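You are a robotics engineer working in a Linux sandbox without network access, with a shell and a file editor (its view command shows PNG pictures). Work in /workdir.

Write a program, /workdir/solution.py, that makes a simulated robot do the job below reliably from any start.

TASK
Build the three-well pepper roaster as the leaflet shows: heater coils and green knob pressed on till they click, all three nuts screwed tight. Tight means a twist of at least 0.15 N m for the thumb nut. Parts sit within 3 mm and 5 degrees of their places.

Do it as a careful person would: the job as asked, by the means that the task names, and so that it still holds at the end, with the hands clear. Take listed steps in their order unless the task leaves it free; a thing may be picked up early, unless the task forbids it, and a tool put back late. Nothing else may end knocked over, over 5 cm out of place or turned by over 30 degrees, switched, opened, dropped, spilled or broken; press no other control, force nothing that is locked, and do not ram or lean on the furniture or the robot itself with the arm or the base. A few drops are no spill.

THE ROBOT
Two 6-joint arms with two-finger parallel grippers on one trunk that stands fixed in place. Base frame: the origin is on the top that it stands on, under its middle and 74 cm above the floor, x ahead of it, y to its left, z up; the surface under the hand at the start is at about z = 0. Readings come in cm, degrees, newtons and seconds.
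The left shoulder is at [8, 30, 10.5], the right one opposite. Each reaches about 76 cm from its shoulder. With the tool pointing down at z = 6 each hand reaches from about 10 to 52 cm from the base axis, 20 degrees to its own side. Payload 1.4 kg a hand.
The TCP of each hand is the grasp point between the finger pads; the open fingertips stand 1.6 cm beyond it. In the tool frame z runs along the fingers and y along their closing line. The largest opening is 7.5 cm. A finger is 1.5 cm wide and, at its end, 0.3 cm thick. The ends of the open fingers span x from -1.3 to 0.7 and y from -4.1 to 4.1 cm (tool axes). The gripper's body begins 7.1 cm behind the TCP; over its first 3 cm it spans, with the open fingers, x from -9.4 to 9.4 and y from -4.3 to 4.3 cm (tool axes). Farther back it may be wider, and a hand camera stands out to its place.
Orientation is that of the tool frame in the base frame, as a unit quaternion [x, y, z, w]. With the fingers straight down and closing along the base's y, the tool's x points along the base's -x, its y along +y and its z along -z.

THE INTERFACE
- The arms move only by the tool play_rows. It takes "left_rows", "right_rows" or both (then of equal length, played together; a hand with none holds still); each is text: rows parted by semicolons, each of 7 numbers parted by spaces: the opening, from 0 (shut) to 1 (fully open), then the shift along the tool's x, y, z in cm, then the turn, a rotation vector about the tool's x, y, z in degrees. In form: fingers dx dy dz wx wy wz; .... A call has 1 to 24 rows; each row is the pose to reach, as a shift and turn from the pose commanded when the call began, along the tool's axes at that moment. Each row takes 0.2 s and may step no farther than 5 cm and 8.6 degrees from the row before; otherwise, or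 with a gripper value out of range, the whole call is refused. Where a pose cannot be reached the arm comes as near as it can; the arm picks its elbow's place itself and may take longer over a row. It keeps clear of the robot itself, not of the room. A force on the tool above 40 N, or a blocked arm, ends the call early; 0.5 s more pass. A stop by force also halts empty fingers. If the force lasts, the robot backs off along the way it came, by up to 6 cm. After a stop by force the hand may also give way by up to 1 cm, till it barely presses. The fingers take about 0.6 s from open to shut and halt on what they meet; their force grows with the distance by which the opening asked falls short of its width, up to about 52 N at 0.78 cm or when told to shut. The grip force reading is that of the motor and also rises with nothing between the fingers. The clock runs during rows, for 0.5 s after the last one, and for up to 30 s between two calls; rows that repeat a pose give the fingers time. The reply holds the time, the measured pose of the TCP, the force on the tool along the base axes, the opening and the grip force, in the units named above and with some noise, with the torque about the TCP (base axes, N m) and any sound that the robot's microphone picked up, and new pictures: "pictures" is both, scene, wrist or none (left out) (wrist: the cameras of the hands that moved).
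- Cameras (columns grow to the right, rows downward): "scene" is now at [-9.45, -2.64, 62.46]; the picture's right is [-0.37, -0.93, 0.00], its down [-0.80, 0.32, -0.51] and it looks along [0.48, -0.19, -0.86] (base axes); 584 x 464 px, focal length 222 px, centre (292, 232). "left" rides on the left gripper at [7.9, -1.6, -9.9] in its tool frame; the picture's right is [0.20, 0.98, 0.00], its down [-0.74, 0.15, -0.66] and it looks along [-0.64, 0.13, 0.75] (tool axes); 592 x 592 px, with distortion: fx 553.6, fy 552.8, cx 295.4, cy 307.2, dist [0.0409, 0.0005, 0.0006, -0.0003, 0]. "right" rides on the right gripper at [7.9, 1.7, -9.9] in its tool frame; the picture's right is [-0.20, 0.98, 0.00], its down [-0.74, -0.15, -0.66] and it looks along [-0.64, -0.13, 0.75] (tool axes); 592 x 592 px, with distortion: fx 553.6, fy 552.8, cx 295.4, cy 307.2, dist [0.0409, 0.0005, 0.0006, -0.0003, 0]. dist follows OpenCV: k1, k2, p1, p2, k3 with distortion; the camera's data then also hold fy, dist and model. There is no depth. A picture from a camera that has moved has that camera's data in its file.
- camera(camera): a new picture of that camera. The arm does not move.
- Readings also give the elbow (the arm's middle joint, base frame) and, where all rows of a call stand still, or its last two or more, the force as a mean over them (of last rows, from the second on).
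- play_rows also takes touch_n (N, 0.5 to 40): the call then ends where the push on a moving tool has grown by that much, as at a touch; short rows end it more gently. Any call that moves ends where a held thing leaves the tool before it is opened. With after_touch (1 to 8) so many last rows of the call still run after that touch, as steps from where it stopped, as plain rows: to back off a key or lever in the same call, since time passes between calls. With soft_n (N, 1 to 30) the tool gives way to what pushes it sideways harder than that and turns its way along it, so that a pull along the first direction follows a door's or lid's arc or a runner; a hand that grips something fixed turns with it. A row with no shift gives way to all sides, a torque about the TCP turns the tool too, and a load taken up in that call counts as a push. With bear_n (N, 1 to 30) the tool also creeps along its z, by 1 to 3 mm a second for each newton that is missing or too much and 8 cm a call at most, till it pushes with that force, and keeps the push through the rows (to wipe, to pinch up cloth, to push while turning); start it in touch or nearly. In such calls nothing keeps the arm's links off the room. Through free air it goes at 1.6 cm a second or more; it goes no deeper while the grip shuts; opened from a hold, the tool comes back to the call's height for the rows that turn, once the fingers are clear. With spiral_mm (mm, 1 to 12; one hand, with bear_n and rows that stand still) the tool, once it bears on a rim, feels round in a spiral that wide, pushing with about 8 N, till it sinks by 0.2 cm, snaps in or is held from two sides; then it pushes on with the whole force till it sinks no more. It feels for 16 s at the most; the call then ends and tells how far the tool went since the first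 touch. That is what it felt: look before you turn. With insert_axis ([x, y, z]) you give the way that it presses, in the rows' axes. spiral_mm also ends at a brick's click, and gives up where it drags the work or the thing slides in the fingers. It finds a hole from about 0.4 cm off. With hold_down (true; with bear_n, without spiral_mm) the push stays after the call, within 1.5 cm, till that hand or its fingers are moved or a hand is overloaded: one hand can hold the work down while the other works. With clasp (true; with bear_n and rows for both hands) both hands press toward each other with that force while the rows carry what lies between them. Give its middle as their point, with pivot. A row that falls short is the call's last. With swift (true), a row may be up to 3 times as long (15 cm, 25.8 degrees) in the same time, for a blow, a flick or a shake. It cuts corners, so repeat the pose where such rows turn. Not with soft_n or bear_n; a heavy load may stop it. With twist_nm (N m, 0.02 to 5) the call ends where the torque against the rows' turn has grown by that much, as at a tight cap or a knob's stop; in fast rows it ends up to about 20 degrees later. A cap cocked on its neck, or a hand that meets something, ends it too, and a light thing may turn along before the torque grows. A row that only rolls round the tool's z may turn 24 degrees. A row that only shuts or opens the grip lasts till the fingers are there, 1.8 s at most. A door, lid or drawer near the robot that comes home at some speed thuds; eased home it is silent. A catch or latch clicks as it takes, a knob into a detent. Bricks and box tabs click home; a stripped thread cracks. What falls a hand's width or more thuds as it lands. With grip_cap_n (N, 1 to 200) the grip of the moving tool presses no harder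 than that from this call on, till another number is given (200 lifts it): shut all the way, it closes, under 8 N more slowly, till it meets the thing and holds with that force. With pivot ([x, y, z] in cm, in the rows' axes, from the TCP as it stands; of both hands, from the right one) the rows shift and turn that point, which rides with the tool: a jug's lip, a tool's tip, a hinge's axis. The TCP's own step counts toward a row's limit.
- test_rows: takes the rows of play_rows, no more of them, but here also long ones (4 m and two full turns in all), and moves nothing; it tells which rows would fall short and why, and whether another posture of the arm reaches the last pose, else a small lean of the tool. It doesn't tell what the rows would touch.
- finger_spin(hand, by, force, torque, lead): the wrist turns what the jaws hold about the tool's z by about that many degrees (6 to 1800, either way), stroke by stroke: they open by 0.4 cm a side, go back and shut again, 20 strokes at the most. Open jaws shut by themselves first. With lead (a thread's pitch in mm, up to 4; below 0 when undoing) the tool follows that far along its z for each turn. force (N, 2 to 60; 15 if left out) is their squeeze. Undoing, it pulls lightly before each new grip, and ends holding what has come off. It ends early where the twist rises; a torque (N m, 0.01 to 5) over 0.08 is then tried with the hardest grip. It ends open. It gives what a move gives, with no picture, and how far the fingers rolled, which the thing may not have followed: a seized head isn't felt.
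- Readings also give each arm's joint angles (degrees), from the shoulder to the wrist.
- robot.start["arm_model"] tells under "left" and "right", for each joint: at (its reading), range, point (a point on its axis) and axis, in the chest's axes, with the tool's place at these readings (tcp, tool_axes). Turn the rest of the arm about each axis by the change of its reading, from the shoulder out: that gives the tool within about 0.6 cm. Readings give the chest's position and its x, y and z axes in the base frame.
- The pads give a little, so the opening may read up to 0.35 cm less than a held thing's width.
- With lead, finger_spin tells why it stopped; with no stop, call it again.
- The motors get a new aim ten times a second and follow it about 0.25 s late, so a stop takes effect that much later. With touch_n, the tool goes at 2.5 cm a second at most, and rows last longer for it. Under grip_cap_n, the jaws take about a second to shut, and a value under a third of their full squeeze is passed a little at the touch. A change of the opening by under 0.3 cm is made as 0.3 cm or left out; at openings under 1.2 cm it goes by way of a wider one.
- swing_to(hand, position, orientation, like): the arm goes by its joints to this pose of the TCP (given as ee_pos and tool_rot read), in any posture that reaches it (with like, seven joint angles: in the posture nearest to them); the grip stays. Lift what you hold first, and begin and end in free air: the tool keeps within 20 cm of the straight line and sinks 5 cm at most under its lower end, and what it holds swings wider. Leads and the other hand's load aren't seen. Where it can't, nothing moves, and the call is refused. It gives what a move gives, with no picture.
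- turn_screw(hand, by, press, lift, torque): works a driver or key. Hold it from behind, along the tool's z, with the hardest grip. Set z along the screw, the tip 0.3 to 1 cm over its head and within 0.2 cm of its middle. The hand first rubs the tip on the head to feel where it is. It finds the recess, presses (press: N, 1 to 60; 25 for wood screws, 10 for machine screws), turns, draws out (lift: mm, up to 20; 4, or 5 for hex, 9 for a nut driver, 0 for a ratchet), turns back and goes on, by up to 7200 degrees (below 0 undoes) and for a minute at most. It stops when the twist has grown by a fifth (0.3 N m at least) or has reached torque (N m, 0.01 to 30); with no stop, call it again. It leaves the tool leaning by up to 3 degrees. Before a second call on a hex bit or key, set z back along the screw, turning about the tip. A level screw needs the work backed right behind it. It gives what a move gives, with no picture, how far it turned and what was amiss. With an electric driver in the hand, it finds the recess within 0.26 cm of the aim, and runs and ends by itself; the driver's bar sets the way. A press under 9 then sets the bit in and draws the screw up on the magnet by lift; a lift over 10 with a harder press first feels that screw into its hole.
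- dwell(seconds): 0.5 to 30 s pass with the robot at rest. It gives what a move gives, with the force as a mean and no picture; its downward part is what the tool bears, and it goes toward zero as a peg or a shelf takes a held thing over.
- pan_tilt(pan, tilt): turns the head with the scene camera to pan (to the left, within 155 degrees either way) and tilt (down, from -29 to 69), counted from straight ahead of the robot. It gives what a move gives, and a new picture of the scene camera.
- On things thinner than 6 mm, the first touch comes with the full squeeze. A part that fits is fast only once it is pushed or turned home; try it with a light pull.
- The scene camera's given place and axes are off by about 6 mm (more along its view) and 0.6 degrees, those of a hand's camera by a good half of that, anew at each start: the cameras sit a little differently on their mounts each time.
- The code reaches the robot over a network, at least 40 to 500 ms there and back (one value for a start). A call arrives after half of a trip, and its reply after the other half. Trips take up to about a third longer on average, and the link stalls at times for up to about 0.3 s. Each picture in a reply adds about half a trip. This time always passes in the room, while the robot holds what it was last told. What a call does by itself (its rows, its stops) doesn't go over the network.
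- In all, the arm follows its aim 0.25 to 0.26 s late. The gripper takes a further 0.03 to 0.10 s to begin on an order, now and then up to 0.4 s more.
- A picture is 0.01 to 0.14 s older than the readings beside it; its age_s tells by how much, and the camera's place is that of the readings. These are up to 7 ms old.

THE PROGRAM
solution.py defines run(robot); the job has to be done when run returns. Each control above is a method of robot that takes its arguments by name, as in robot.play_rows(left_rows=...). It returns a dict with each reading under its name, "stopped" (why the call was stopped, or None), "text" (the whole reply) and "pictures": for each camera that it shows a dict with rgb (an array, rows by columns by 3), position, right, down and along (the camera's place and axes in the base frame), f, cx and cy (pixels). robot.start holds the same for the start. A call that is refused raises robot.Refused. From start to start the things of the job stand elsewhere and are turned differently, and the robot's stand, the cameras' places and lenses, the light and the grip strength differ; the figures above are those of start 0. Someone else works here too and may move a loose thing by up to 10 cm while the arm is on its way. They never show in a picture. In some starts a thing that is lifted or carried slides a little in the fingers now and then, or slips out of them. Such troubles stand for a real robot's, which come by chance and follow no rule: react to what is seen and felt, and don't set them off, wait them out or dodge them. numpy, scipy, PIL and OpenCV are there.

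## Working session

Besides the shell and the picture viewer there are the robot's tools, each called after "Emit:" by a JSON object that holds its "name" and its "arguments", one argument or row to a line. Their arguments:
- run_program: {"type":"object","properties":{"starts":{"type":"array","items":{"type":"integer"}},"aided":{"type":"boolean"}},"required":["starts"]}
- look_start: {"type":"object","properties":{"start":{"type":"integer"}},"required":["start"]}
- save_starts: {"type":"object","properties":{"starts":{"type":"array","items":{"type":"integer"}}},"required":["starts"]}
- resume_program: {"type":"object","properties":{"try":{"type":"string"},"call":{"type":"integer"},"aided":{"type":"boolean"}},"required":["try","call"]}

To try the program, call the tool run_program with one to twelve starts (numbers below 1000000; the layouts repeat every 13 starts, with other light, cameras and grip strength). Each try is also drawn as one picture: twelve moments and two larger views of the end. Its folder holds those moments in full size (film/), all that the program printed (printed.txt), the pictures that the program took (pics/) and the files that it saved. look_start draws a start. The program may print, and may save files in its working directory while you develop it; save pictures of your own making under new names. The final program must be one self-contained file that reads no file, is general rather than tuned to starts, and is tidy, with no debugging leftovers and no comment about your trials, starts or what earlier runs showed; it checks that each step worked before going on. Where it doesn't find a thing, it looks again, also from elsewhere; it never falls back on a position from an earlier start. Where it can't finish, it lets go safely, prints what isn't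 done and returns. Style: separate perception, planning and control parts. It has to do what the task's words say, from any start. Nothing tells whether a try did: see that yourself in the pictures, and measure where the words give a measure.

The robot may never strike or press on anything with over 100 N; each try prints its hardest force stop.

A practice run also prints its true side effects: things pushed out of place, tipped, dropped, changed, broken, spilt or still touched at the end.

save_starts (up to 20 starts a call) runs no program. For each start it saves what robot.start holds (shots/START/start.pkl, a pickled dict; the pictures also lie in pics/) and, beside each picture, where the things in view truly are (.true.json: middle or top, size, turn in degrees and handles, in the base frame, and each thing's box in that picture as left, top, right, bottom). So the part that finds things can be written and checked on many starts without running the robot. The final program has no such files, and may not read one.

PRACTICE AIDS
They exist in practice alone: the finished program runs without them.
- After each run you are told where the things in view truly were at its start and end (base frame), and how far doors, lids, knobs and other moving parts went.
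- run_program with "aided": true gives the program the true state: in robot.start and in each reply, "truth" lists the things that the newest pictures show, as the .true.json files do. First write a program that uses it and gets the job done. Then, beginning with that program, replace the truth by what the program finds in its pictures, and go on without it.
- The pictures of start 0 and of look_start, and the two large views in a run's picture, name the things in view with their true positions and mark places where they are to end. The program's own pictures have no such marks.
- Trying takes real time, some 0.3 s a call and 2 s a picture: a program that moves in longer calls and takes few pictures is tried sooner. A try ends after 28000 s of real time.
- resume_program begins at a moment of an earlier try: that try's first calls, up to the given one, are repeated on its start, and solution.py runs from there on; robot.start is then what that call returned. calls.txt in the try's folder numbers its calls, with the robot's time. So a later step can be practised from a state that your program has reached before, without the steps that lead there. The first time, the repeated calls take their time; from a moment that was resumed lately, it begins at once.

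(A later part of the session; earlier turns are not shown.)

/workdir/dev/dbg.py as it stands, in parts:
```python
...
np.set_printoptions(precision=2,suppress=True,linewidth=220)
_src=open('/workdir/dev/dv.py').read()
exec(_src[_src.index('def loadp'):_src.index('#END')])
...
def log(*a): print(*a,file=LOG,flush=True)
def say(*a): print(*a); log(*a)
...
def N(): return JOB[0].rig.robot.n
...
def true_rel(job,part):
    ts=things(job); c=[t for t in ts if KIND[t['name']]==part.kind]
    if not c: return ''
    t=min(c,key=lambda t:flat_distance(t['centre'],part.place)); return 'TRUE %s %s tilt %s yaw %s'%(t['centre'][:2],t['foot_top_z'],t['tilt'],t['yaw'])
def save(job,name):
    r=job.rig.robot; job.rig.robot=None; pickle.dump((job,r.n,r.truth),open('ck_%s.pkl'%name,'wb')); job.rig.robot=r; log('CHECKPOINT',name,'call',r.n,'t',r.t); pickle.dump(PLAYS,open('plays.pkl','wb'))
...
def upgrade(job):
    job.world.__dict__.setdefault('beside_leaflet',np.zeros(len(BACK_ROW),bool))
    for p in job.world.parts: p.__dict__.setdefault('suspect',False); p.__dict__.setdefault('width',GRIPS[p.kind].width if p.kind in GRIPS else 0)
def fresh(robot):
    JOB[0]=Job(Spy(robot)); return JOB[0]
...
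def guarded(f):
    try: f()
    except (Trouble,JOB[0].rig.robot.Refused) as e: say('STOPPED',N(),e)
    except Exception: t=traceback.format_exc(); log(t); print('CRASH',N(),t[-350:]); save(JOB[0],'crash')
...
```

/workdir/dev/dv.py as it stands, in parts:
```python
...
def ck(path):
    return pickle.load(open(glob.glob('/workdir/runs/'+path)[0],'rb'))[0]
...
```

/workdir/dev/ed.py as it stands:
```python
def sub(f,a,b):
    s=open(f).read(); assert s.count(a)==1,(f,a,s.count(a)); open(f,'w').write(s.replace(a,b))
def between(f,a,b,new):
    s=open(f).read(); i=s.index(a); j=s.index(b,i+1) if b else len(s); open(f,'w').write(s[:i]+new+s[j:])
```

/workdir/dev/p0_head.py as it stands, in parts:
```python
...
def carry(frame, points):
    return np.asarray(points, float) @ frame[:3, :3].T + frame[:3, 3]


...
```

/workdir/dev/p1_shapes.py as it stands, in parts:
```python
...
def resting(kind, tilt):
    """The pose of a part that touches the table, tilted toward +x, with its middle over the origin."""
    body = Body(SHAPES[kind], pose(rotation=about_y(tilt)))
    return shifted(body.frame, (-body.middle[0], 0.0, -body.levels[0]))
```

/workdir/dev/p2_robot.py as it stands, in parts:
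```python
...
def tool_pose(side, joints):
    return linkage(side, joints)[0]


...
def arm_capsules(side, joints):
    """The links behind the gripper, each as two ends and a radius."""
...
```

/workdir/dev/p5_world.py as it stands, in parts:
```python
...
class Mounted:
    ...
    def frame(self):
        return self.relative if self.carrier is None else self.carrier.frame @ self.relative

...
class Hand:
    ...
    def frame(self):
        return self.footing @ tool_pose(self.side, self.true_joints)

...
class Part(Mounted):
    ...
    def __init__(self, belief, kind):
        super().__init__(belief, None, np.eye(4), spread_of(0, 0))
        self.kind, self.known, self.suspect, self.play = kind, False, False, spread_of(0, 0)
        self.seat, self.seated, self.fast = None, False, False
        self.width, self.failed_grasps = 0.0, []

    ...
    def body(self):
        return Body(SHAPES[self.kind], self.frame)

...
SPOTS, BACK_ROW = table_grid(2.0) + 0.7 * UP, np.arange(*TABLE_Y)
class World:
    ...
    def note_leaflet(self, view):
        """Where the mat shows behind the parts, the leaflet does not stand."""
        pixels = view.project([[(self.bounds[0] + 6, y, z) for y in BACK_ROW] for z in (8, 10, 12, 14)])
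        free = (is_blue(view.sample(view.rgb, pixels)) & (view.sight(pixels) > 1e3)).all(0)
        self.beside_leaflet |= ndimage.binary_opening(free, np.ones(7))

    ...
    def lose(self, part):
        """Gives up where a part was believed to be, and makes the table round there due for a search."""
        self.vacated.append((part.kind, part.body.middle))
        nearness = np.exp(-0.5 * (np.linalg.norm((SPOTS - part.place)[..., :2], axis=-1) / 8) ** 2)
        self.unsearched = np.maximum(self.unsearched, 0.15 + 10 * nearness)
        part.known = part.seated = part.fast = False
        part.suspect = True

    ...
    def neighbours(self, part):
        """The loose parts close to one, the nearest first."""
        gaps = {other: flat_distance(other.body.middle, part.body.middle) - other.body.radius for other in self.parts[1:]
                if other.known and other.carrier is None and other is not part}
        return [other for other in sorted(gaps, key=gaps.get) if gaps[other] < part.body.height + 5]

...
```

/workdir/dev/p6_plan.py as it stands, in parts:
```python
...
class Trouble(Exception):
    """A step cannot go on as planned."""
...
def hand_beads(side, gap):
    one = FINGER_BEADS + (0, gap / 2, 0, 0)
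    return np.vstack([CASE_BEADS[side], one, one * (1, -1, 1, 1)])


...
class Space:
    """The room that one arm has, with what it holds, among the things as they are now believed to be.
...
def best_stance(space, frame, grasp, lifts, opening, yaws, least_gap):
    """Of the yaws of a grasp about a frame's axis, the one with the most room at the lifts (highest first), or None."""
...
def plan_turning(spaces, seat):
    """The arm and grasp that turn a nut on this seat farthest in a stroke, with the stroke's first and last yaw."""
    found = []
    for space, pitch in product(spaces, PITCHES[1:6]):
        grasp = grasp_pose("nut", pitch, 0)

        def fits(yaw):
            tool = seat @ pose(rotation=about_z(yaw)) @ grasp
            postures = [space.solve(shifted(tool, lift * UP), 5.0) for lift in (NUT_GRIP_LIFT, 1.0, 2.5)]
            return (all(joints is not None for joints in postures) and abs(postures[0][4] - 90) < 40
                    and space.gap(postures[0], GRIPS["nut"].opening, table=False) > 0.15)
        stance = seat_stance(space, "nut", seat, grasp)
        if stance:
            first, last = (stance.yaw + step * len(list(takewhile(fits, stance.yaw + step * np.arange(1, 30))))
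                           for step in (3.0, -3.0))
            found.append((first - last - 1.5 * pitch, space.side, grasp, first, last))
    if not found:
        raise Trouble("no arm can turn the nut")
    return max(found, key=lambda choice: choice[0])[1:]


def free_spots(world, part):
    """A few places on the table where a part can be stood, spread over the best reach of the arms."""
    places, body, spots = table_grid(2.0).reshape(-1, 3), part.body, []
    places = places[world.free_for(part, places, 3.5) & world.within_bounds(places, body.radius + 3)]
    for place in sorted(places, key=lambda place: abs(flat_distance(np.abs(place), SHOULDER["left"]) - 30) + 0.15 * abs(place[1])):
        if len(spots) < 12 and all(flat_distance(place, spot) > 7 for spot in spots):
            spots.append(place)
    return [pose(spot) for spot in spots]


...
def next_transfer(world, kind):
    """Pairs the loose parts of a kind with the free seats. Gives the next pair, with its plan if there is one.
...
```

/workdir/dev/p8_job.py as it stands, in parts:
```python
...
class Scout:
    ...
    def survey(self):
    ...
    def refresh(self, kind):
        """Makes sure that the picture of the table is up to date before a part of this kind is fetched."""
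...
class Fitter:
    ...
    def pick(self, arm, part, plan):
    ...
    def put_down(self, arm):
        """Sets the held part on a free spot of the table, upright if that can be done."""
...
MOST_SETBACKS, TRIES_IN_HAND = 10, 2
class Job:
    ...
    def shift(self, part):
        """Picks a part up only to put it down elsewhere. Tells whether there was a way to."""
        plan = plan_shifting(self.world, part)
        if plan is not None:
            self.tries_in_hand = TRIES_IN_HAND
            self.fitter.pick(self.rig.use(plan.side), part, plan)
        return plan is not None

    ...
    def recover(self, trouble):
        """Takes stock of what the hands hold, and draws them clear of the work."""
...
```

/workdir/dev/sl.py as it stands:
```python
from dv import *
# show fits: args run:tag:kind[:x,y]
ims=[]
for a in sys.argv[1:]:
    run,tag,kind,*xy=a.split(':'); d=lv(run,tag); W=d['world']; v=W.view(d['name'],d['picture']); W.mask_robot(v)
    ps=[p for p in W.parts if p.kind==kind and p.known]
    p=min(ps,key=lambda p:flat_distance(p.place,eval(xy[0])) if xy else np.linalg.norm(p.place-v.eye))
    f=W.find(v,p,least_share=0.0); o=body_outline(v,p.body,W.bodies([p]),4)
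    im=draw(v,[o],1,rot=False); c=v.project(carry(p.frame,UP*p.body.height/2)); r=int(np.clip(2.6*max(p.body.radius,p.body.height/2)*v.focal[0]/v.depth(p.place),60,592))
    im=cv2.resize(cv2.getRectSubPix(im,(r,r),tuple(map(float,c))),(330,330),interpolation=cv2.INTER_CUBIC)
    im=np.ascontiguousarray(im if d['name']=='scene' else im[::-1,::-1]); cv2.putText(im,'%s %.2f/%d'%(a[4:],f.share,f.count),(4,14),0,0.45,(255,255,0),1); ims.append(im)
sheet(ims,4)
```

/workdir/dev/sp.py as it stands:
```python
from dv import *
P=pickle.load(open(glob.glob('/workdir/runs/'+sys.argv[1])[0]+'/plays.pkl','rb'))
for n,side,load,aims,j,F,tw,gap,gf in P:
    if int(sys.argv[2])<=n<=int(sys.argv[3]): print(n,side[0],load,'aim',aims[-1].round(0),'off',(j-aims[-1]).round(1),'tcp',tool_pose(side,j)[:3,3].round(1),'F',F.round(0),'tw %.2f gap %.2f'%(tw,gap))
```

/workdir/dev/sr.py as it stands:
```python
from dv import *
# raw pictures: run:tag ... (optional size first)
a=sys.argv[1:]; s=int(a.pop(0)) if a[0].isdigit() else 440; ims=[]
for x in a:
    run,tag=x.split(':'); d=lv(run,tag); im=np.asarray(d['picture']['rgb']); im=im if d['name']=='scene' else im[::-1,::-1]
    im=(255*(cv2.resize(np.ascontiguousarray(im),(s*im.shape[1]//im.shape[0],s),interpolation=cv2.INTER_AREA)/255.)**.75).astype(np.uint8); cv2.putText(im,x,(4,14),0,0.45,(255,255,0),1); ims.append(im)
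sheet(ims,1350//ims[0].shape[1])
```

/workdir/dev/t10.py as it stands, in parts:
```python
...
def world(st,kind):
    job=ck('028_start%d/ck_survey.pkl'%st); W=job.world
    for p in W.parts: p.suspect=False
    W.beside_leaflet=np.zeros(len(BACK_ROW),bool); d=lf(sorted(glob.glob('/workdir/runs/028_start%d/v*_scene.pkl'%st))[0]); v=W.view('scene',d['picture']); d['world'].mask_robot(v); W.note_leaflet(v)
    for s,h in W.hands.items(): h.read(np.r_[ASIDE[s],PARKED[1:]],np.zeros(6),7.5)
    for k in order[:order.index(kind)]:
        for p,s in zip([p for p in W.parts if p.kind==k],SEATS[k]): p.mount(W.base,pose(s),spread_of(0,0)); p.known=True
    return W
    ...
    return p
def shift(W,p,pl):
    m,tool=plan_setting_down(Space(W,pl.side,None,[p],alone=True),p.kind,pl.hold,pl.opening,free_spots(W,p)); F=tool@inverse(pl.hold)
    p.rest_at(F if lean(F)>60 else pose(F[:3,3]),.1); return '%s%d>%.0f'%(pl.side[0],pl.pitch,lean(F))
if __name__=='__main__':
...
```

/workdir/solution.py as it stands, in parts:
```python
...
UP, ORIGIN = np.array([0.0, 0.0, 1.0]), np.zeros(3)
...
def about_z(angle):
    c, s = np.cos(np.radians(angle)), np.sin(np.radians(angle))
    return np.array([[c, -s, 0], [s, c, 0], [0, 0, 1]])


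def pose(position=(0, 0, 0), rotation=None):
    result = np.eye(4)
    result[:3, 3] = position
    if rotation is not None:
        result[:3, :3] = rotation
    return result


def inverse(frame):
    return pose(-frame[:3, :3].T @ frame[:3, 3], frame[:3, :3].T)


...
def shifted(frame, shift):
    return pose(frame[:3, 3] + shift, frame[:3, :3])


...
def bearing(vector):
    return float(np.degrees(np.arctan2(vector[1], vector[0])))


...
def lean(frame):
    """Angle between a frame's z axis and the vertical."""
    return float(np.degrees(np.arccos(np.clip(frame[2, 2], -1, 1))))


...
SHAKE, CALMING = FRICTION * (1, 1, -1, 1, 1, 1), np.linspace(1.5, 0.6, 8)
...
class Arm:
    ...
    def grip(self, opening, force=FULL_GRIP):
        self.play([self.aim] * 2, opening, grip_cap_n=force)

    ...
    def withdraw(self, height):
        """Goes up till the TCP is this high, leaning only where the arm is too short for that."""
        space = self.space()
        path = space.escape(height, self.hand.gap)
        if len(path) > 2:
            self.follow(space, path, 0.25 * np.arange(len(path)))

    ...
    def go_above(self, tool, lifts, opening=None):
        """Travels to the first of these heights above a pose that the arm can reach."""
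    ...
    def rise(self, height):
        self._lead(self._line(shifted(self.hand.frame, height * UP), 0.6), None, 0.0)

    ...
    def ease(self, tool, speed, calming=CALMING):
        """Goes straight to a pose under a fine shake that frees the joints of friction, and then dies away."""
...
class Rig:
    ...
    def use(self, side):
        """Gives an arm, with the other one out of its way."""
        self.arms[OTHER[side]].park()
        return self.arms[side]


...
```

```bash
cd /workdir/dev; cat > /tmp/e4.py <<'E'
import sys; sys.path.insert(0,'/workdir/dev')
from ed import *
sub('p5_world.py','[(self.bounds[0] + 6, y, z) for y in BACK_ROW] for z in (8, 10, 12, 14)]','[(53, y, z) for y in BACK_ROW] for z in (7, 9, 11, 13)]')
sub('p5_world.py','self.width, self.failed_grasps = 0.0, []','self.width, self.failed_grasps, self.awkward_places = 0.0, [], []')
sub('p6_plan.py','''for spot in spots):
            spots.append''','''for spot in spots + part.awkward_places):
            spots.append''')
sub('p8_job.py','''            self.tries_in_hand = TRIES_IN_HAND
''','''            self.tries_in_hand = TRIES_IN_HAND
            part.awkward_places.append(part.body.middle)
''')
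sub('dbg.py',"p.__dict__.setdefault('suspect',False);","p.__dict__.setdefault('suspect',False); p.__dict__.setdefault('awkward_places',[]);")
sub('t10.py','for p in W.parts: p.suspect=False','for p in W.parts: p.suspect=False; p.awkward_places=[]')
sub('t10.py','def shift(W,p,pl):\n','def shift(W,p,pl):\n    p.awkward_places.append(p.body.middle)\n')
E
python /tmp/e4.py; cat > x6.py <<'E'
CASES=[[('well',85),('lid',125)],[('coil',85),('knob',85)],[('nut',85),('coil',150)],[('well',85),('knob',140)],[('coil',85),('lid',125)],[('nut',85),('well',165)],[('knob',85),('nut',85)],[('lid',125),('coil',85)]]
def claim():
    for k in range(99):
        try: os.close(os.open('/tmp/claim_%d'%k,os.O_CREAT|os.O_EXCL)); return k
        except OSError: pass
def tip_over(job,kind,tilt):
    W=job.world; job.scout.refresh(kind)
    part,seat,plan=next_transfer(W,kind); arm=job.rig.use(plan.side); job.fitter.pick(arm,part,plan)
    sp=Space(W,arm.side,None,[part]); hold=inverse(part.relative); sq=pose(rotation=about_z(90-bearing(hold[:3,1])))@hold
    for h,sign,spot in product((0.2,1.5,3,5,8,12),(1,-1),free_spots(W,part)):
        g=shifted(resting(kind,sign*tilt),h*UP)@sq; st=best_stance(sp,spot,g,(0,4),7.5,range(0,360,12),0.6)
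        if st: break
    tool=spot@pose(rotation=about_z(st.yaw))@g; arm.go_above(tool,(4,)); arm.ease(tool,0.4,CALMING[3::2]); arm.load=None; arm.grip(7.5); arm.rise(4); W.lose(part); arm.withdraw(26)
    log('TIPPED',kind,tilt,h,spot[:2,3]); save(job,'tipped%d'%N()); return part
def right(job,part):
    trouble=None; t0=job.rig.robot.t; job.tries_in_hand=2; seen=[]
    for _ in range(9):
        try:
            if trouble: job.recover(trouble)
            trouble=None; busy=[a for a in job.arms.values() if a.load is not None]
            if busy: job.fitter.put_down(busy[0]); continue
            job.scout.refresh(part.kind); seen.append(round(lean(part.frame)) if part.known else None)
            if not part.known: raise Trouble('not found')
            if not part.fallen: break
            if not (job.shift(part) or any(map(job.shift,job.world.neighbours(part)))): say('stuck',part.body.middle,bearing(part.frame[:3,2])); break
        except Trouble as e: trouble=e; say(' setback',N(),e)
    say(part.kind,seen,true_rel(job,part)[-18:],'%.0fs'%(job.rig.robot.t-t0))
def run(robot):
    job=fresh(robot); k=claim()
    def go():
        job.scout.survey()
        for kind,tilt in CASES[k%len(CASES)]:
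            try: right(job,tip_over(job,kind,tilt))
            except Trouble as e: say('case failed',kind,e); job.recover(e)
    guarded(go); guarded(job.wind_up); save(job,'end')
E
rm -f /tmp/claim_*; ./mk.sh x6.py; python -m pyflakes ../solution.py 2>/dev/null | grep -v "imported but\|redefinition\|undefined name 'KIND\|truth_frame" | head
```

```text
(no output)
```

Emit:
{"name": "run_program", "arguments": {
  "starts": [0,1,2,4,6,7,8,11],
  "aided": true
}}

```text
start 0: the program ran to its end; ended at 127 s after 42 calls; force stops 0; side effects: none; picture: runs/029_start0/film.png
truly, at the start (base frame, cm): roaster base middle [28.4, -25.0, 7.8], turned -90.0 degrees; clay well middle [48.3, -16.6, 5.6], turned -75.0 degrees; clay well middle [38.5, -0.8, 5.6], turned -93.0 degrees; clay well middle [38.9, 10.8, 5.6], turned -110.0 degrees; roaster shell middle [43.9, -48.7, 5.6], turned -88.0 degrees; roaster top plate middle [26.6, -68.1, 1.4], turned -58.0 degrees; well lid middle [10.6, -9.7, 1.6], turned -56.0 degrees; well lid middle [9.8, 1.8, 1.6], turned -70.0 degrees; well lid middle [14.1, 15.3, 1.6], turned -100.0 degrees; heater coil middle [33.7, -10.1, 3.7], turned -96.0 degrees; heater coil middle [28.5, 0.9, 3.7], turned -80.0 degrees; heater coil middle [28.8, 14.5, 3.7], turned -98.0 degrees; thumb nut middle [19.7, -36.8, 0.7], turned -115.0 degrees; green knob middle [19.2, -14.0, 0.9], turned -111.0 degrees; leaflet middle [65.3, -15.7, 13.3], turned -92.0 degrees
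truly, at the end (base frame, cm): roaster base middle [28.4, -25.0, 7.8], turned -90.0 degrees; clay well middle [48.3, -16.6, 5.6], turned -75.0 degrees; clay well middle [38.5, -0.8, 5.6], turned -93.0 degrees; clay well middle [38.9, 10.8, 5.6], turned -110.0 degrees; roaster shell middle [43.9, -48.7, 5.6], turned -88.0 degrees; roaster top plate middle [26.6, -68.1, 1.4], turned -58.0 degrees; well lid middle [10.6, -9.7, 1.6], turned -56.0 degrees; well lid middle [9.8, 1.8, 1.6], turned -70.0 degrees; well lid middle [19.2, -2.6, 1.6], turned -117.0 degrees; heater coil middle [33.7, -10.1, 3.7], turned -96.0 degrees; heater coil middle [28.5, 0.9, 3.7], turned -80.0 degrees; heater coil middle [28.8, 14.5, 3.7], turned -98.0 degrees; thumb nut middle [19.7, -36.8, 0.7], turned -115.0 degrees; thumb nut middle [25.1, -47.7, 0.7], turned -103.0 degrees; green knob middle [19.2, -14.0, 0.9], turned -111.0 degrees
CRASH 32 ~~~~~~~~^^^^^^^^^^^^^^^
  File "solution.py", line 2538, in tip_over
    tool=spot@pose(rotation=about_z(st.yaw))@g; arm.go_above(tool,(4,)); arm.ease(tool,0.4,CALMING[3::2]); arm.load=None; arm.grip(7.5); arm.rise(4); W.lose(part); arm.withdraw(26)
                                    ^^^^^^
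AttributeError: 'NoneType' object has no attribute 'yaw'

start 1: the program ran to its end; ended at 272 s after 95 calls; force stops 0; side effects: none; picture: runs/029_start1/film.png
truly, at the start (base frame, cm): roaster base middle [28.4, -15.0, 7.8], turned -90.0 degrees; clay well middle [42.5, 1.4, 5.6], turned -103.0 degrees; clay well middle [43.6, 11.3, 5.6], turned -101.0 degrees; clay well middle [38.6, 20.8, 5.6], turned -77.0 degrees; roaster shell middle [38.5, -40.3, 5.6], turned -109.0 degrees; roaster top plate middle [18.6, -54.0, 1.4], turned -68.0 degrees; well lid middle [14.7, 1.0, 1.6], turned -125.0 degrees; well lid middle [19.0, 11.0, 1.6], turned -99.0 degrees; well lid middle [10.8, 11.4, 1.6], turned -91.0 degrees; heater coil middle [28.4, 2.2, 3.7], turned -82.0 degrees; heater coil middle [31.4, 12.1, 3.7], turned -91.0 degrees; heater coil middle [29.2, 23.5, 3.7], turned -90.0 degrees; thumb nut middle [12.8, -16.1, 0.7], turned -78.0 degrees; thumb nut middle [13.9, -28.8, 0.7], turned -118.0 degrees; thumb nut middle [22.3, -33.5, 0.7], turned -109.0 degrees; green knob middle [13.5, -8.2, 0.9], turned -83.0 degrees
truly, at the end (base frame, cm): roaster base middle [28.4, -15.0, 7.8], turned -90.0 degrees; clay well middle [42.5, 1.4, 5.6], turned -103.0 degrees; clay well middle [33.1, -62.5, 5.6], turned 165.0 degrees; clay well middle [38.6, 20.8, 5.6], turned -77.0 degrees; roaster shell middle [38.5, -40.3, 5.6], turned -109.0 degrees; roaster top plate middle [18.6, -54.0, 1.4], turned -68.0 degrees; well lid middle [14.7, 1.6, 1.6], turned -126.0 degrees; well lid middle [19.0, 11.0, 1.6], turned -99.0 degrees; well lid middle [10.8, 11.4, 1.6], turned -91.0 degrees; heater coil middle [28.4, 2.2, 3.7], turned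 -82.0 degrees; heater coil middle [31.4, 12.1, 3.7], turned -91.0 degrees; heater coil middle [29.2, 23.5, 3.7], turned -90.0 degrees; thumb nut middle [12.8, -16.1, 0.7], turned -78.0 degrees; thumb nut middle [13.9, -28.8, 0.7], turned -118.0 degrees; thumb nut middle [22.3, -33.5, 0.7], turned -109.0 degrees; green knob middle [13.5, -8.2, 0.9], turned -83.0 degrees
well [90, 0] ] tilt 0 yaw 165.0 93s
CRASH 85 ~~~~~~~~^^^^^^^^^^^^^^^
  File "solution.py", line 2538, in tip_over
    tool=spot@pose(rotation=about_z(st.yaw))@g; arm.go_above(tool,(4,)); arm.ease(tool,0.4,CALMING[3::2]); arm.load=None; arm.grip(7.5); arm.rise(4); W.lose(part); arm.withdraw(26)
                                    ^^^^^^
AttributeError: 'NoneType' object has no attribute 'yaw'

start 2: the program ran to its end; ended at 210 s after 70 calls; force stops 0; side effects: none; picture: runs/029_start2/film.png
truly, at the start (base frame, cm): roaster base middle [26.4, -24.6, 7.8], turned -92.0 degrees; clay well middle [42.5, -7.6, 5.6], turned -90.0 degrees; clay well middle [43.0, 1.7, 5.6], turned -109.0 degrees; clay well middle [38.4, 14.3, 5.6], turned -90.0 degrees; roaster shell middle [40.0, -48.7, 5.6], turned -105.0 degrees; roaster top plate middle [23.2, -64.6, 1.4], turned -57.0 degrees; well lid middle [20.9, -8.5, 1.6], turned -109.0 degrees; well lid middle [12.4, 2.0, 1.6], turned -102.0 degrees; well lid middle [11.6, 12.0, 1.6], turned -75.0 degrees; heater coil middle [32.3, -7.1, 3.7], turned -94.0 degrees; heater coil middle [33.9, 2.6, 3.7], turned -92.0 degrees; heater coil middle [28.9, 12.5, 3.7], turned -89.0 degrees; green knob middle [17.1, -17.1, 0.9], turned -87.0 degrees; leaflet middle [65.0, -20.7, 13.3], turned -95.0 degrees
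truly, at the end (base frame, cm): roaster base middle [26.4, -24.6, 7.8], turned -92.0 degrees; clay well middle [42.5, -7.6, 5.6], turned -90.0 degrees; clay well middle [43.0, 1.7, 5.6], turned -109.0 degrees; clay well middle [38.4, 14.3, 5.6], turned -90.0 degrees; roaster shell middle [40.0, -48.7, 5.6], turned -105.0 degrees; roaster top plate middle [23.2, -64.6, 1.4], turned -57.0 degrees; well lid middle [20.9, -8.5, 1.6], turned -109.0 degrees; well lid middle [12.4, 2.0, 1.6], turned -102.0 degrees; well lid middle [11.6, 12.0, 1.6], turned -75.0 degrees; heater coil middle [32.3, -7.1, 3.7], turned -94.0 degrees; heater coil middle [33.9, 2.6, 3.7], turned -92.0 degrees; heater coil middle [22.8, 5.6, 3.7], turned -67.0 degrees; thumb nut middle [21.8, -37.0, 0.7], turned -92.0 degrees; thumb nut middle [16.1, -39.3, 0.7], turned -114.0 degrees; thumb nut middle [4.9, -12.9, 0.7], turned 157.0 degrees; green knob middle [17.1, -17.1, 0.9], turned -87.0 degrees
nut [0] ] tilt 0 yaw 157.0 12s
CRASH 58 ~~~~~~~~^^^^^^^^^^^^^^^
  File "solution.py", line 2538, in tip_over
    tool=spot@pose(rotation=about_z(st.yaw))@g; arm.go_above(tool,(4,)); arm.ease(tool,0.4,CALMING[3::2]); arm.load=None; arm.grip(7.5); arm.rise(4); W.lose(part); arm.withdraw(26)
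                                    ^^^^^^
AttributeError: 'NoneType' object has no attribute 'yaw'

start 4: the program ran to its end; ended at 266 s after 85 calls; force stops 0; side effects: none; picture: runs/029_start4/film.png
truly, at the start (base frame, cm): roaster base middle [30.0, 5.5, 7.8], turned -88.0 degrees; clay well middle [40.5, 22.3, 5.6], turned -86.0 degrees; clay well middle [38.0, 32.6, 5.6], turned -94.0 degrees; clay well middle [39.9, 43.9, 5.6], turned -70.0 degrees; roaster shell middle [40.5, -20.7, 5.6], turned -70.0 degrees; roaster top plate middle [27.5, -36.8, 1.4], turned -72.0 degrees; well lid middle [6.5, 12.6, 1.6], turned -66.0 degrees; well lid middle [20.4, 32.9, 1.6], turned -109.0 degrees; well lid middle [13.6, 41.5, 1.6], turned -91.0 degrees; heater coil middle [30.9, 21.1, 3.7], turned -97.0 degrees; heater coil middle [29.4, 30.8, 3.7], turned -92.0 degrees; thumb nut middle [13.5, 3.3, 0.7], turned -85.0 degrees; thumb nut middle [14.2, -3.5, 0.7], turned -116.0 degrees; thumb nut middle [12.1, -16.0, 0.7], turned -117.0 degrees; green knob middle [14.7, 14.5, 0.9], turned -103.0 degrees; leaflet middle [63.1, 15.9, 13.3], turned -85.0 degrees
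truly, at the end (base frame, cm): roaster base middle [30.0, 5.5, 7.8], turned -88.0 degrees; clay well middle [40.5, 22.3, 5.6], turned -86.0 degrees; clay well middle [18.4, -10.4, 3.0], turned 89.0 degrees; clay well middle [39.9, 43.9, 5.6], turned -70.0 degrees; roaster shell middle [40.5, -20.7, 5.6], turned -70.0 degrees; roaster top plate middle [27.5, -36.8, 1.4], turned -72.0 degrees; well lid middle [6.5, 12.6, 1.6], turned -66.0 degrees; well lid middle [13.6, 41.5, 1.6], turned -91.0 degrees; heater coil middle [29.6, 44.4, 3.7], turned -91.0 degrees; thumb nut middle [13.5, 3.3, 0.7], turned -85.0 degrees; thumb nut middle [14.2, -3.5, 0.7], turned -116.0 degrees; thumb nut middle [12.1, -16.0, 0.7], turned -117.0 degrees; green knob middle [14.7, 14.5, 0.9], turned -103.0 degrees
 setback 75 the left arm was held back by its own limits
 setback 76 the left arm was held back by its own limits
 setback 77 the left arm was held back by its own limits
 setback 78 the left arm was held back by its own limits
 setback 79 the left arm was held back by its own limits
 setback 80 the left arm was held back by its own limits
 setback 81 the left arm was held back by its own limits
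well [90, 90] ] tilt 90 yaw 89.0 169s
case failed knob the left arm was held back by its own limits
STOPPED 84 the left arm was held back by its own limits
The left hand could not be taken clear: the left arm was held back by its own limits.

start 6: the program ran to its end; ended at 167 s after 50 calls; force stops 0; side effects: none; picture: runs/029_start6/film.png
truly, at the start (base frame, cm): roaster base middle [28.4, -15.0, 7.8], turned -90.0 degrees; clay well middle [44.9, -8.7, 5.6], turned -100.0 degrees; clay well middle [45.9, 9.3, 5.6], turned -124.0 degrees; clay well middle [42.7, 20.1, 5.6], turned -107.0 degrees; roaster shell middle [40.5, -38.0, 5.6], turned -89.0 degrees; roaster top plate middle [21.3, -54.7, 1.4], turned -63.0 degrees; well lid middle [26.7, -0.2, 1.6], turned -97.0 degrees; well lid middle [15.1, 1.8, 1.6], turned -95.0 degrees; well lid middle [11.2, 11.7, 1.6], turned -104.0 degrees; heater coil middle [36.3, 1.0, 3.7], turned -89.0 degrees; heater coil middle [27.9, 11.0, 3.7], turned -92.0 degrees; heater coil middle [28.2, 26.4, 3.7], turned -98.0 degrees; thumb nut middle [12.6, -17.2, 0.7], turned -68.0 degrees; thumb nut middle [26.2, -35.2, 0.7], turned -125.0 degrees; green knob middle [15.0, -10.3, 0.9], turned -108.0 degrees; leaflet middle [62.2, -26.7, 13.3], turned -92.0 degrees
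truly, at the end (base frame, cm): roaster base middle [28.4, -15.0, 7.8], turned -90.0 degrees; clay well middle [44.9, -8.7, 5.6], turned -100.0 degrees; clay well middle [45.9, 9.3, 5.6], turned -124.0 degrees; clay well middle [42.7, 20.1, 5.6], turned -107.0 degrees; roaster shell middle [40.5, -38.0, 5.6], turned -89.0 degrees; roaster top plate middle [21.3, -54.7, 1.4], turned -63.0 degrees; well lid middle [26.7, -0.2, 1.6], turned -97.0 degrees; well lid middle [15.1, 1.8, 1.6], turned -95.0 degrees; well lid middle [11.2, 11.7, 1.6], turned -104.0 degrees; heater coil middle [36.3, 1.0, 3.7], turned -89.0 degrees; heater coil middle [27.8, 10.8, 3.7], turned -92.0 degrees; heater coil middle [28.2, 26.4, 3.7], turned -98.0 degrees; thumb nut middle [12.6, -17.2, 0.7], turned -68.0 degrees; thumb nut middle [19.1, 16.4, 0.7], turned -70.0 degrees; green knob middle [13.8, -4.4, 0.9], turned -117.0 degrees
case failed knob the knob is not where it was
nut [0] tilt 180 yaw -70.0 17s

start 7: the program ran to its end; ended at 351 s after 116 calls; force stops 0; side effects: none; picture: runs/029_start7/film.png
truly, at the start (base frame, cm): roaster base middle [28.4, -25.0, 7.8], turned -90.0 degrees; clay well middle [40.2, -8.4, 5.6], turned -107.0 degrees; clay well middle [37.9, 2.2, 5.6], turned -95.0 degrees; clay well middle [39.5, 12.6, 5.6], turned -117.0 degrees; roaster shell middle [39.0, -50.4, 5.6], turned -97.0 degrees; roaster top plate middle [21.3, -61.7, 1.4], turned -86.0 degrees; well lid middle [16.2, -8.8, 1.6], turned -114.0 degrees; well lid middle [17.9, 2.2, 1.6], turned -101.0 degrees; well lid middle [9.8, 13.2, 1.6], turned -90.0 degrees; heater coil middle [28.3, -8.4, 3.7], turned -88.0 degrees; heater coil middle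 [28.6, 1.2, 3.7], turned -82.0 degrees; heater coil middle [29.8, 16.6, 3.7], turned -103.0 degrees; thumb nut middle [18.0, -37.4, 0.7], turned -89.0 degrees; green knob middle [13.7, -21.5, 0.9], turned -108.0 degrees; leaflet middle [60.5, -16.0, 13.3], turned -101.0 degrees
truly, at the end (base frame, cm): roaster base middle [28.4, -25.0, 7.8], turned -90.0 degrees; clay well middle [40.2, -8.4, 5.6], turned -107.0 degrees; clay well middle [37.9, 2.2, 5.6], turned -95.0 degrees; clay well middle [39.5, 12.6, 5.6], turned -117.0 degrees; roaster shell middle [39.0, -50.4, 5.6], turned -97.0 degrees; roaster top plate middle [21.3, -61.7, 1.4], turned -86.0 degrees; well lid middle [16.2, -8.8, 1.6], turned -114.0 degrees; well lid middle [17.9, 2.2, 1.6], turned -101.0 degrees; well lid middle [25.0, 11.1, 1.6], turned -123.0 degrees; heater coil middle [28.3, -8.4, 3.7], turned -88.0 degrees; heater coil middle [28.6, 1.2, 3.7], turned -82.0 degrees; heater coil middle [27.1, 20.9, 3.7], turned -97.0 degrees
coil [90, 0] ] tilt 0 yaw -97.0 139s
CRASH 104 ~~~~~~~~^^^^^^^^^^^^^^^
  File "solution.py", line 2538, in tip_over
    tool=spot@pose(rotation=about_z(st.yaw))@g; arm.go_above(tool,(4,)); arm.ease(tool,0.4,CALMING[3::2]); arm.load=None; arm.grip(7.5); arm.rise(4); W.lose(part); arm.withdraw(26)
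                                    ^^^^^^
AttributeError: 'NoneType' object has no attribute 'yaw'

start 8: the program ran to its end; ended at 470 s after 151 calls; force stops 0; side effects: none; picture: runs/029_start8/film.png
truly, at the start (base frame, cm): roaster base middle [32.6, 5.5, 7.8], turned -91.0 degrees; clay well middle [41.4, 21.9, 5.6], turned -86.0 degrees; clay well middle [37.9, 29.9, 5.6], turned -96.0 degrees; clay well middle [47.8, 34.8, 5.6], turned -101.0 degrees; roaster shell middle [34.1, -16.4, 5.6], turned -87.0 degrees; roaster top plate middle [22.1, -31.3, 1.4], turned -86.0 degrees; well lid middle [18.2, 23.4, 1.6], turned -72.0 degrees; well lid middle [16.4, 32.8, 1.6], turned -78.0 degrees; well lid middle [14.8, 42.6, 1.6], turned -76.0 degrees; heater coil middle [29.4, 20.6, 3.7], turned -92.0 degrees; heater coil middle [28.7, 30.7, 3.7], turned -105.0 degrees; heater coil middle [32.5, 43.6, 3.7], turned -60.0 degrees; thumb nut middle [17.6, -7.1, 0.7], turned -77.0 degrees; thumb nut middle [12.7, -8.1, 0.7], turned -80.0 degrees; thumb nut middle [7.5, -10.5, 0.7], turned -73.0 degrees; green knob middle [15.4, 3.6, 0.9], turned -110.0 degrees
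truly, at the end (base frame, cm): roaster base middle [32.6, 5.5, 7.8], turned -91.0 degrees; clay well middle [41.4, 21.9, 5.6], turned -86.0 degrees; clay well middle [37.9, 29.9, 5.6], turned -96.0 degrees; clay well middle [47.8, 34.8, 5.6], turned -101.0 degrees; roaster shell middle [34.1, -16.4, 5.6], turned -87.0 degrees; roaster top plate middle [22.1, -31.3, 1.4], turned -86.0 degrees; well lid middle [18.2, 23.4, 1.6], turned -72.0 degrees; well lid middle [16.4, 32.8, 1.6], turned -78.0 degrees; well lid middle [33.3, 42.6, 1.6], turned -136.0 degrees; heater coil middle [29.4, 20.6, 3.7], turned -92.0 degrees; heater coil middle [28.7, 30.7, 3.7], turned -105.0 degrees; heater coil middle [23.6, 54.8, 3.5], turned 102.0 degrees; thumb nut middle [17.6, -7.1, 0.7], turned -77.0 degrees; thumb nut middle [12.7, -8.1, 0.7], turned -80.0 degrees; thumb nut middle [7.5, -10.5, 0.7], turned -73.0 degrees; green knob middle [12.5, -2.0, 0.9], turned 129.0 degrees
stuck [23.27 55.16  3.5 ] -167.2893447041622
coil [90, 90]  tilt 90 yaw 102.0 133s
  [96 t=291] heard: thud
knob [180, 90, 0] ] tilt 0 yaw 129.0 162s

start 11: the program ran to its end; ended at 166 s after 51 calls; force stops 0; side effects: none; picture: runs/029_start11/film.png
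truly, at the start (base frame, cm): roaster base middle [30.3, 5.8, 7.8], turned -89.0 degrees; clay well middle [43.1, 21.6, 5.6], turned -78.0 degrees; clay well middle [41.8, 30.8, 5.6], turned -83.0 degrees; clay well middle [38.5, 39.0, 5.6], turned -99.0 degrees; roaster shell middle [38.2, -16.1, 5.6], turned -92.0 degrees; roaster top plate middle [35.5, -35.5, 1.4], turned -68.0 degrees; well lid middle [8.1, 13.1, 1.6], turned -70.0 degrees; well lid middle [20.5, 24.8, 1.6], turned -97.0 degrees; well lid middle [17.8, 43.8, 1.6], turned -112.0 degrees; heater coil middle [30.7, 20.7, 3.7], turned -91.0 degrees; heater coil middle [31.6, 29.8, 3.7], turned -98.0 degrees; thumb nut middle [25.4, -12.3, 0.7], turned -86.0 degrees; thumb nut middle [8.8, -2.3, 0.7], turned -68.0 degrees; thumb nut middle [23.0, -19.3, 0.7], turned -57.0 degrees; green knob middle [13.6, 4.3, 0.9], turned -101.0 degrees; leaflet middle [65.8, 12.4, 13.3], turned -91.0 degrees
truly, at the end (base frame, cm): roaster base middle [30.3, 5.8, 7.8], turned -89.0 degrees; clay well middle [15.2, -6.7, 5.6], turned -124.0 degrees; clay well middle [41.8, 30.8, 5.6], turned -83.0 degrees; clay well middle [38.5, 39.0, 5.6], turned -99.0 degrees; roaster shell middle [38.2, -16.1, 5.6], turned -92.0 degrees; roaster top plate middle [35.5, -35.5, 1.4], turned -68.0 degrees; well lid middle [8.1, 13.1, 1.6], turned -70.0 degrees; well lid middle [20.5, 24.8, 1.6], turned -97.0 degrees; well lid middle [17.8, 43.8, 1.6], turned -112.0 degrees; heater coil middle [30.7, 20.7, 3.7], turned -91.0 degrees; heater coil middle [31.6, 29.8, 3.7], turned -98.0 degrees; heater coil middle [28.6, 46.3, 3.7], turned -92.0 degrees; thumb nut middle [25.4, -12.3, 0.7], turned -86.0 degrees; thumb nut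 middle [8.8, -2.3, 0.7], turned -68.0 degrees; thumb nut middle [23.0, -19.3, 0.7], turned -57.0 degrees; green knob middle [13.6, 4.3, 0.9], turned -101.0 degrees
case failed nut the fingers do not get round the nut
CRASH 40 ~~~~~~~~^^^^^^^^^^^^^^^
  File "solution.py", line 2538, in tip_over
    tool=spot@pose(rotation=about_z(st.yaw))@g; arm.go_above(tool,(4,)); arm.ease(tool,0.4,CALMING[3::2]); arm.load=None; arm.grip(7.5); arm.rise(4); W.lose(part); arm.withdraw(26)
                                    ^^^^^^
AttributeError: 'NoneType' object has no attribute 'yaw'
```

```bash
cd /workdir/dev; grep -v "^     [0-9]" ../runs/029_start4/log.txt | cut -c1-210 | sed -n '/TIPPED/,$p' | head -32; python sp.py 029_start4 70 78 | cut -c1-170; echo; grep -v "^     [0-9]" ../runs/029_start11/log.txt | cut -c1-170 | sed -n '/] pick nut/,/case failed/p' | head
```

```text
TIPPED well 85 3 [23. 55.]
CHECKPOINT tipped30 call 30 t 90.4
  [34] look_at [44.48 48.99  5.59] True []
  [34] identify well True [43.59 48.76  2.98] tilt 90 axis -142 TRUE [39.9, 43.9] [0.0, 11.2] tilt 0 yaw -70.0
  [36] look_at [43.59 48.76  2.98] True []
  [36] lose well [48.   52.19  2.98]
  [36] identify well False [43.59 48.76  2.99] tilt 90 axis -142 TRUE [39.9, 43.9] [0.0, 11.2] tilt 0 yaw -70.0
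  [45] look_at [31.  55.   0.7] True ['well']
  [47] look_at [22.4  54.53  2.98] True []
  [47] identify well True [22.2  54.72  2.99] tilt 90 axis 13 TRUE [22.7, 53.4] [-0.4, 6.4] tilt 90 yaw 101.0
[47 t=138] pick well [16.75 53.5 ] left pitch 21 yaw 13 roll -0 merit 1.1 1.4
    [50] ease left miss 0.27 [-0.7   0.21  0.37 -0.23 -0.29  0.12] F [-0.3 -2.7 -2.6]
    [51] ease left miss 0.20 [ 0.34 -0.3   0.18  0.01 -0.06  0.08] F [-0.3 -1.2 -0.5]
    [54] ease left miss 0.13 [-0.14 -0.01  0.34 -0.23 -0.04 -0.06] F [-2.1 -3.  -0.9]
  [58] picked gap 5.90 [-0.07  0.01 -0.1  -0.14 -0.21 -0.09]
    [62] ease left miss 0.42 [-0.25  0.27 -0.1   0.1   0.82  0.43] F [-0.4  1.6 -2.1]
    [63] ease left miss 0.16 [ 0.19  0.38  0.09 -0.19  0.28  0.27] F [ 0.1  0.6 -1.3]
    [65] ease left miss 0.34 [ 0.05 -0.73 -0.4   0.44  0.23 -0.24] F [-0.5  2.9  0.5]
  [68] put down well [19.04 -9.11  2.99] tilt 90
CHECKPOINT down68 call 68 t 206.1
  [72] look_at [19.04 -9.11  2.99] True []
  [72] identify well True [19.18 -9.33  2.99] tilt 90 axis 179 TRUE [18.4, -10.4] [-0.7, 6.7] tilt 90 yaw 89.0
[73 t=245] pick well [24.77 -9.41] left pitch -28 yaw -181 roll 0 merit 1.1 3.6
  [75 t=253] left hand out of reach, approached as far as the arm can: row 15 (row 15: the arm would meet the other arm; short by 0.8 cm and 2.0 degrees)
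 setback 75 the left arm was held back by its own limits
  [75 t=253] recover [(7.49, [19.5, -6.9, 12.1])]
the left arm was held back by its own limits
CHECKPOINT trouble75 call 75 t 253.4
  [76 t=254] left hand out of reach, approached as far as the arm can: row 1 (row 1: the arm would meet the other arm; short by 0.8 cm and 0.0 degrees)
 setback 76 the left arm was held back by its own limits
  [76 t=254] recover [(7.49, [19.5, -6.9, 12.1])]
the left arm was held back by its own limits
70 l None aim [-29. -43.  99.  62.  90.  -0.] off [-8.1 -0.5  0.5  0.9 -7.1 -1.2] tcp [22.5 40.1 33.1] F [ 1. -2.  2.] tw 0.05 gap 7.49
71 r None aim [ 32. -46. 129.  77.  64.  51.] off [-1.9  0.2 -0.7 -0.7  0.5 -0.8] tcp [ 10.8 -15.3  17.3] F [ 3. -2.  2.] tw -0.04 gap 7.50
72 r None aim [ 31. -46. 129.  77.  64.  51.] off [-0.3  0.2 -0.6 -0.7  0.4 -0.5] tcp [ 10.8 -15.3  17.3] F [ 2. -1.  3.] tw 0.05 gap 7.50
73 r None aim [-56. -43.  98.  65.  90.  -3.] off [ 0.4  0.   0.7  1.1 -0.7  0.5] tcp [ 16.8 -45.7  32.2] F [-1.  2. -4.] tw 0.02 gap 7.50

[12 t=49] pick nut [ 25.31 -12.97] left pitch -28 yaw -160 roll 0 merit 2.5 1.8
    [17] ease left miss 0.71 [-0.31  1.45  0.24 -0.19  0.36 -0.28] F [ 0.5 -0.7 -1.6]
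    [18] ease left miss 0.13 [ 0.05 -0.45  0.71 -0.27  0.14 -0.06] F [ 0.4  2.5 -1.9]
    [20] ease left miss 0.65 [-0.   -1.16 -0.63  0.59  0.31  0.11] F [-0.1  1.5  0. ]
case failed nut the fingers do not get round the nut
```

```bash
cd /workdir/dev; python - <<'E'
from dv import *
job=ck('029_start4/ck_trouble75.pkl'); W=job.world
J={s:h.joints for s,h in W.hands.items()}; print(J)
A=arm_capsules('left',J['left']); B=arm_capsules('right',J['right']); names='upper elbow fore wrist j5 motor cambar'.split()
r=[]
for a,(s,e,ra) in zip(names,A):
    for b,(s2,e2,rb) in zip(names,B):
        d=cdist(np.linspace(s,e,20),np.linspace(s2,e2,20)).min(); r.append((round(d-ra-rb,1),round(d,1),a,b))
print(sorted(r)[:4])
T=tool_pose('left',J['left']); hb=carry(T,hand_beads('left',7.5)[:,:3])
for b,(s2,e2,rb) in zip(names,B): D=cdist(hb,np.linspace(s2,e2,20)).min(1); print(b,round(D.min(),1),hand_beads('left',7.5)[D.argmin(),:3],end='; ')
print(); print([ (n,s.round(),e.round()) for n,(s,e,_) in zip(names,A)][2:6]); print([ (n,s.round(),e.round()) for n,(s,e,_) in zip(names,B)][:4])
E
grep -h "other arm" ../runs/02*/log.txt | cut -c1-150 | awk '{print $1,$3,$NF}' | wc -l; grep -l "other arm" ../runs/0*/log.txt; python sr.py 029_start11:019 029_start11:021 029_start4:074 2>&1 | tail -1; ls ../runs/029_start11 ../runs/029_start4 | grep "^v0[127]" | tr '\n' ' '
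```

```text
{'left': array([ 87.87,  25.04,  82.7 ,  69.58, 115.5 , -84.62]), 'right': array([-55.12, -42.53,  98.29,  66.02,  90.08,  -1.98])}
[(np.float64(1.6), np.float64(9.2), 'j5', 'upper'), (np.float64(2.4), np.float64(11.4), 'wrist', 'elbow'), (np.float64(2.8), np.float64(11.6), 'j5', 'elbow'), (np.float64(3.6), np.float64(11.4), 'wrist', 'upper')]
upper 11.4 [-9.9   6.58 -6.3 ]; elbow 17.3 [-10.    4.   -8.5]; fore 22.3 [-10.    4.   -8.5]; wrist 34.6 [  8.49   0.26 -13.21]; j5 37.9 [ 0.6   6.58 -6.3 ]; motor 34.4 [ 0.6   6.58 -6.3 ]; cambar 21.8 [-3.6   6.58 -6.3 ]; 
[('fore', array([ 7., 15., 40.]), array([ 7., -8., 33.])), ('wrist', array([ 7., -8., 33.]), array([  8., -14.,  33.])), ('j5', array([  8., -13.,  25.]), array([  8., -17.,  26.])), ('motor', array([ 7., -9., 25.]), array([10., -9., 20.]))]
[('upper', array([  7., -32.,  10.]), array([ -3., -17.,  30.])), ('elbow', array([ -3., -17.,  30.]), array([ -5., -14.,  35.])), ('fore', array([ -5., -14.,  35.]), array([  7., -31.,  49.])), ('wrist', array([  7., -31.,  49.]), array([  8., -33.,  54.]))]
10
../runs/029_start4/log.txt
IndexError: list index out of range
v010_right.pkl v011_scene.pkl v016_left.pkl v019_left.pkl v021_left.pkl v023_scene.pkl v027_right.pkl v010_right.pkl v011_scene.pkl v014_left.pkl v017_left.pkl v020_left.pkl v023_left.pkl v072_right.pkl 
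```

```bash
cd /workdir/dev; python sl.py 029_start11:016:nut 029_start11:019:nut 029_start11:021:nut; python sp.py 029_start11 16 22 | cut -c1-170; grep -A3 "^     0\(16\|19\|21\)_left nut" ../runs/029_start11/log.txt | grep "_left nut" | cut -c1-100;  grep -v "^     [0-9]" ../runs/029_start8/log.txt | cut -c1-150 | sed -n '/TIPPED coil/,/stuck/p' | grep -v ease | head -20
```

```text
16 l None aim [ 79.  53.  50.  83. 115. -79.] off [-0.6 -0.8  0.8 -0.6 -0.5  0.2] tcp [ 25.6 -12.1   6.6] F [-1.  8. -2.] tw 0.07 gap 4.00
17 l None aim [ 80.  51.  61.  73. 115. -76.] off [-0.3  1.4  0.2 -0.2  0.4 -0.3] tcp [ 24.6 -11.9   2.4] F [ 0. -1. -2.] tw 0.01 gap 4.00
18 l None aim [ 80.  51.  61.  73. 115. -76.] off [ 0.  -0.4  0.7 -0.3  0.2 -0.1] tcp [ 24.3 -12.1   3.5] F [ 0.  2. -2.] tw -0.02 gap 4.00
19 l None aim [ 80.  50.  61.  73. 115. -76.] off [ 0.  -0.2  0.3 -0.1  0.1 -0. ] tcp [ 24.3 -12.1   3.5] F [-0.  2. -2.] tw 0.00 gap 4.00
20 l None aim [ 80.  51.  63.  70. 115. -76.] off [-0.  -1.1 -0.6  0.5  0.3  0.1] tcp [ 24.4 -12.6   2.9] F [-0.  2.  0.] tw 0.00 gap 4.00
21 l None aim [ 80.  51.  63.  70. 115. -76.] off [-0.  -1.1 -0.6  0.5  0.3  0.1] tcp [ 24.4 -12.6   2.9] F [-0.  0.  1.] tw 0.00 gap 4.00
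22 l None aim [ 82.  36.  41.  86. 122. -74.] off [-0.2 -1.1  0.7 -0.9 -0.7 -0.4] tcp [ 24.4 -12.5  24.3] F [ 1.  4. -4.] tw -0.06 gap 4.00
     016_left nut 0.78/70 [-1.41 -0.29  0.08 -1.33  0.18 -0.05]
     019_left nut 0.81/89 [-0.03 -0.05 -0.01 -0.08  0.11 -0.05]
     021_left nut 0.80/89 [ 0.01  0.02 -0.01 -0.06  0.13  0.01]
TIPPED coil 85 5 [23. 55.]
CHECKPOINT tipped31 call 31 t 99.3
  [42] look_at [29.  55.   0.7] True ['coil']
  [46] look_at [ 47.  -23.    0.7] True ['coil']
  [47] look_at [ 13.  -45.    0.7] False ['coil']
  [49] look_at [ 23.  -61.    0.7] True ['coil']
  [50] look_at [ 9.  39.   0.7] False ['coil']
  [50] look_at [ 11.  -41.    0.7] False ['coil']
  [52] look_at [33.  39.   0.7] True ['coil']
  [54] look_at [23.49 55.14  3.5 ] True []
  [54] identify coil True [23.21 55.19  3.5 ] tilt 90 axis -167 TRUE [23.6, 54.8] [-0.2, 7.2] tilt 90 yaw 102.0
[54 t=174] pick lid [14.57 42.77] left pitch 0 yaw 84 roll 0 merit 2.8 2.8
  [65] picked gap 1.65 [-0.06  0.01  0.1  -0.14  0.39  0.  ]
  [74] put down lid [33.07 43.02  1.61] tilt 0
CHECKPOINT down74 call 74 t 228.0
  [77] look_at [32.84 42.8   1.61] True []
  [77] identify lid True [33.01 42.9   1.61] tilt 0 axis -124 TRUE [33.3, 42.6] [0.0, 3.2] tilt 0 yaw -136.0
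stuck [23.27 55.16  3.5 ] -167.2893447041622
```

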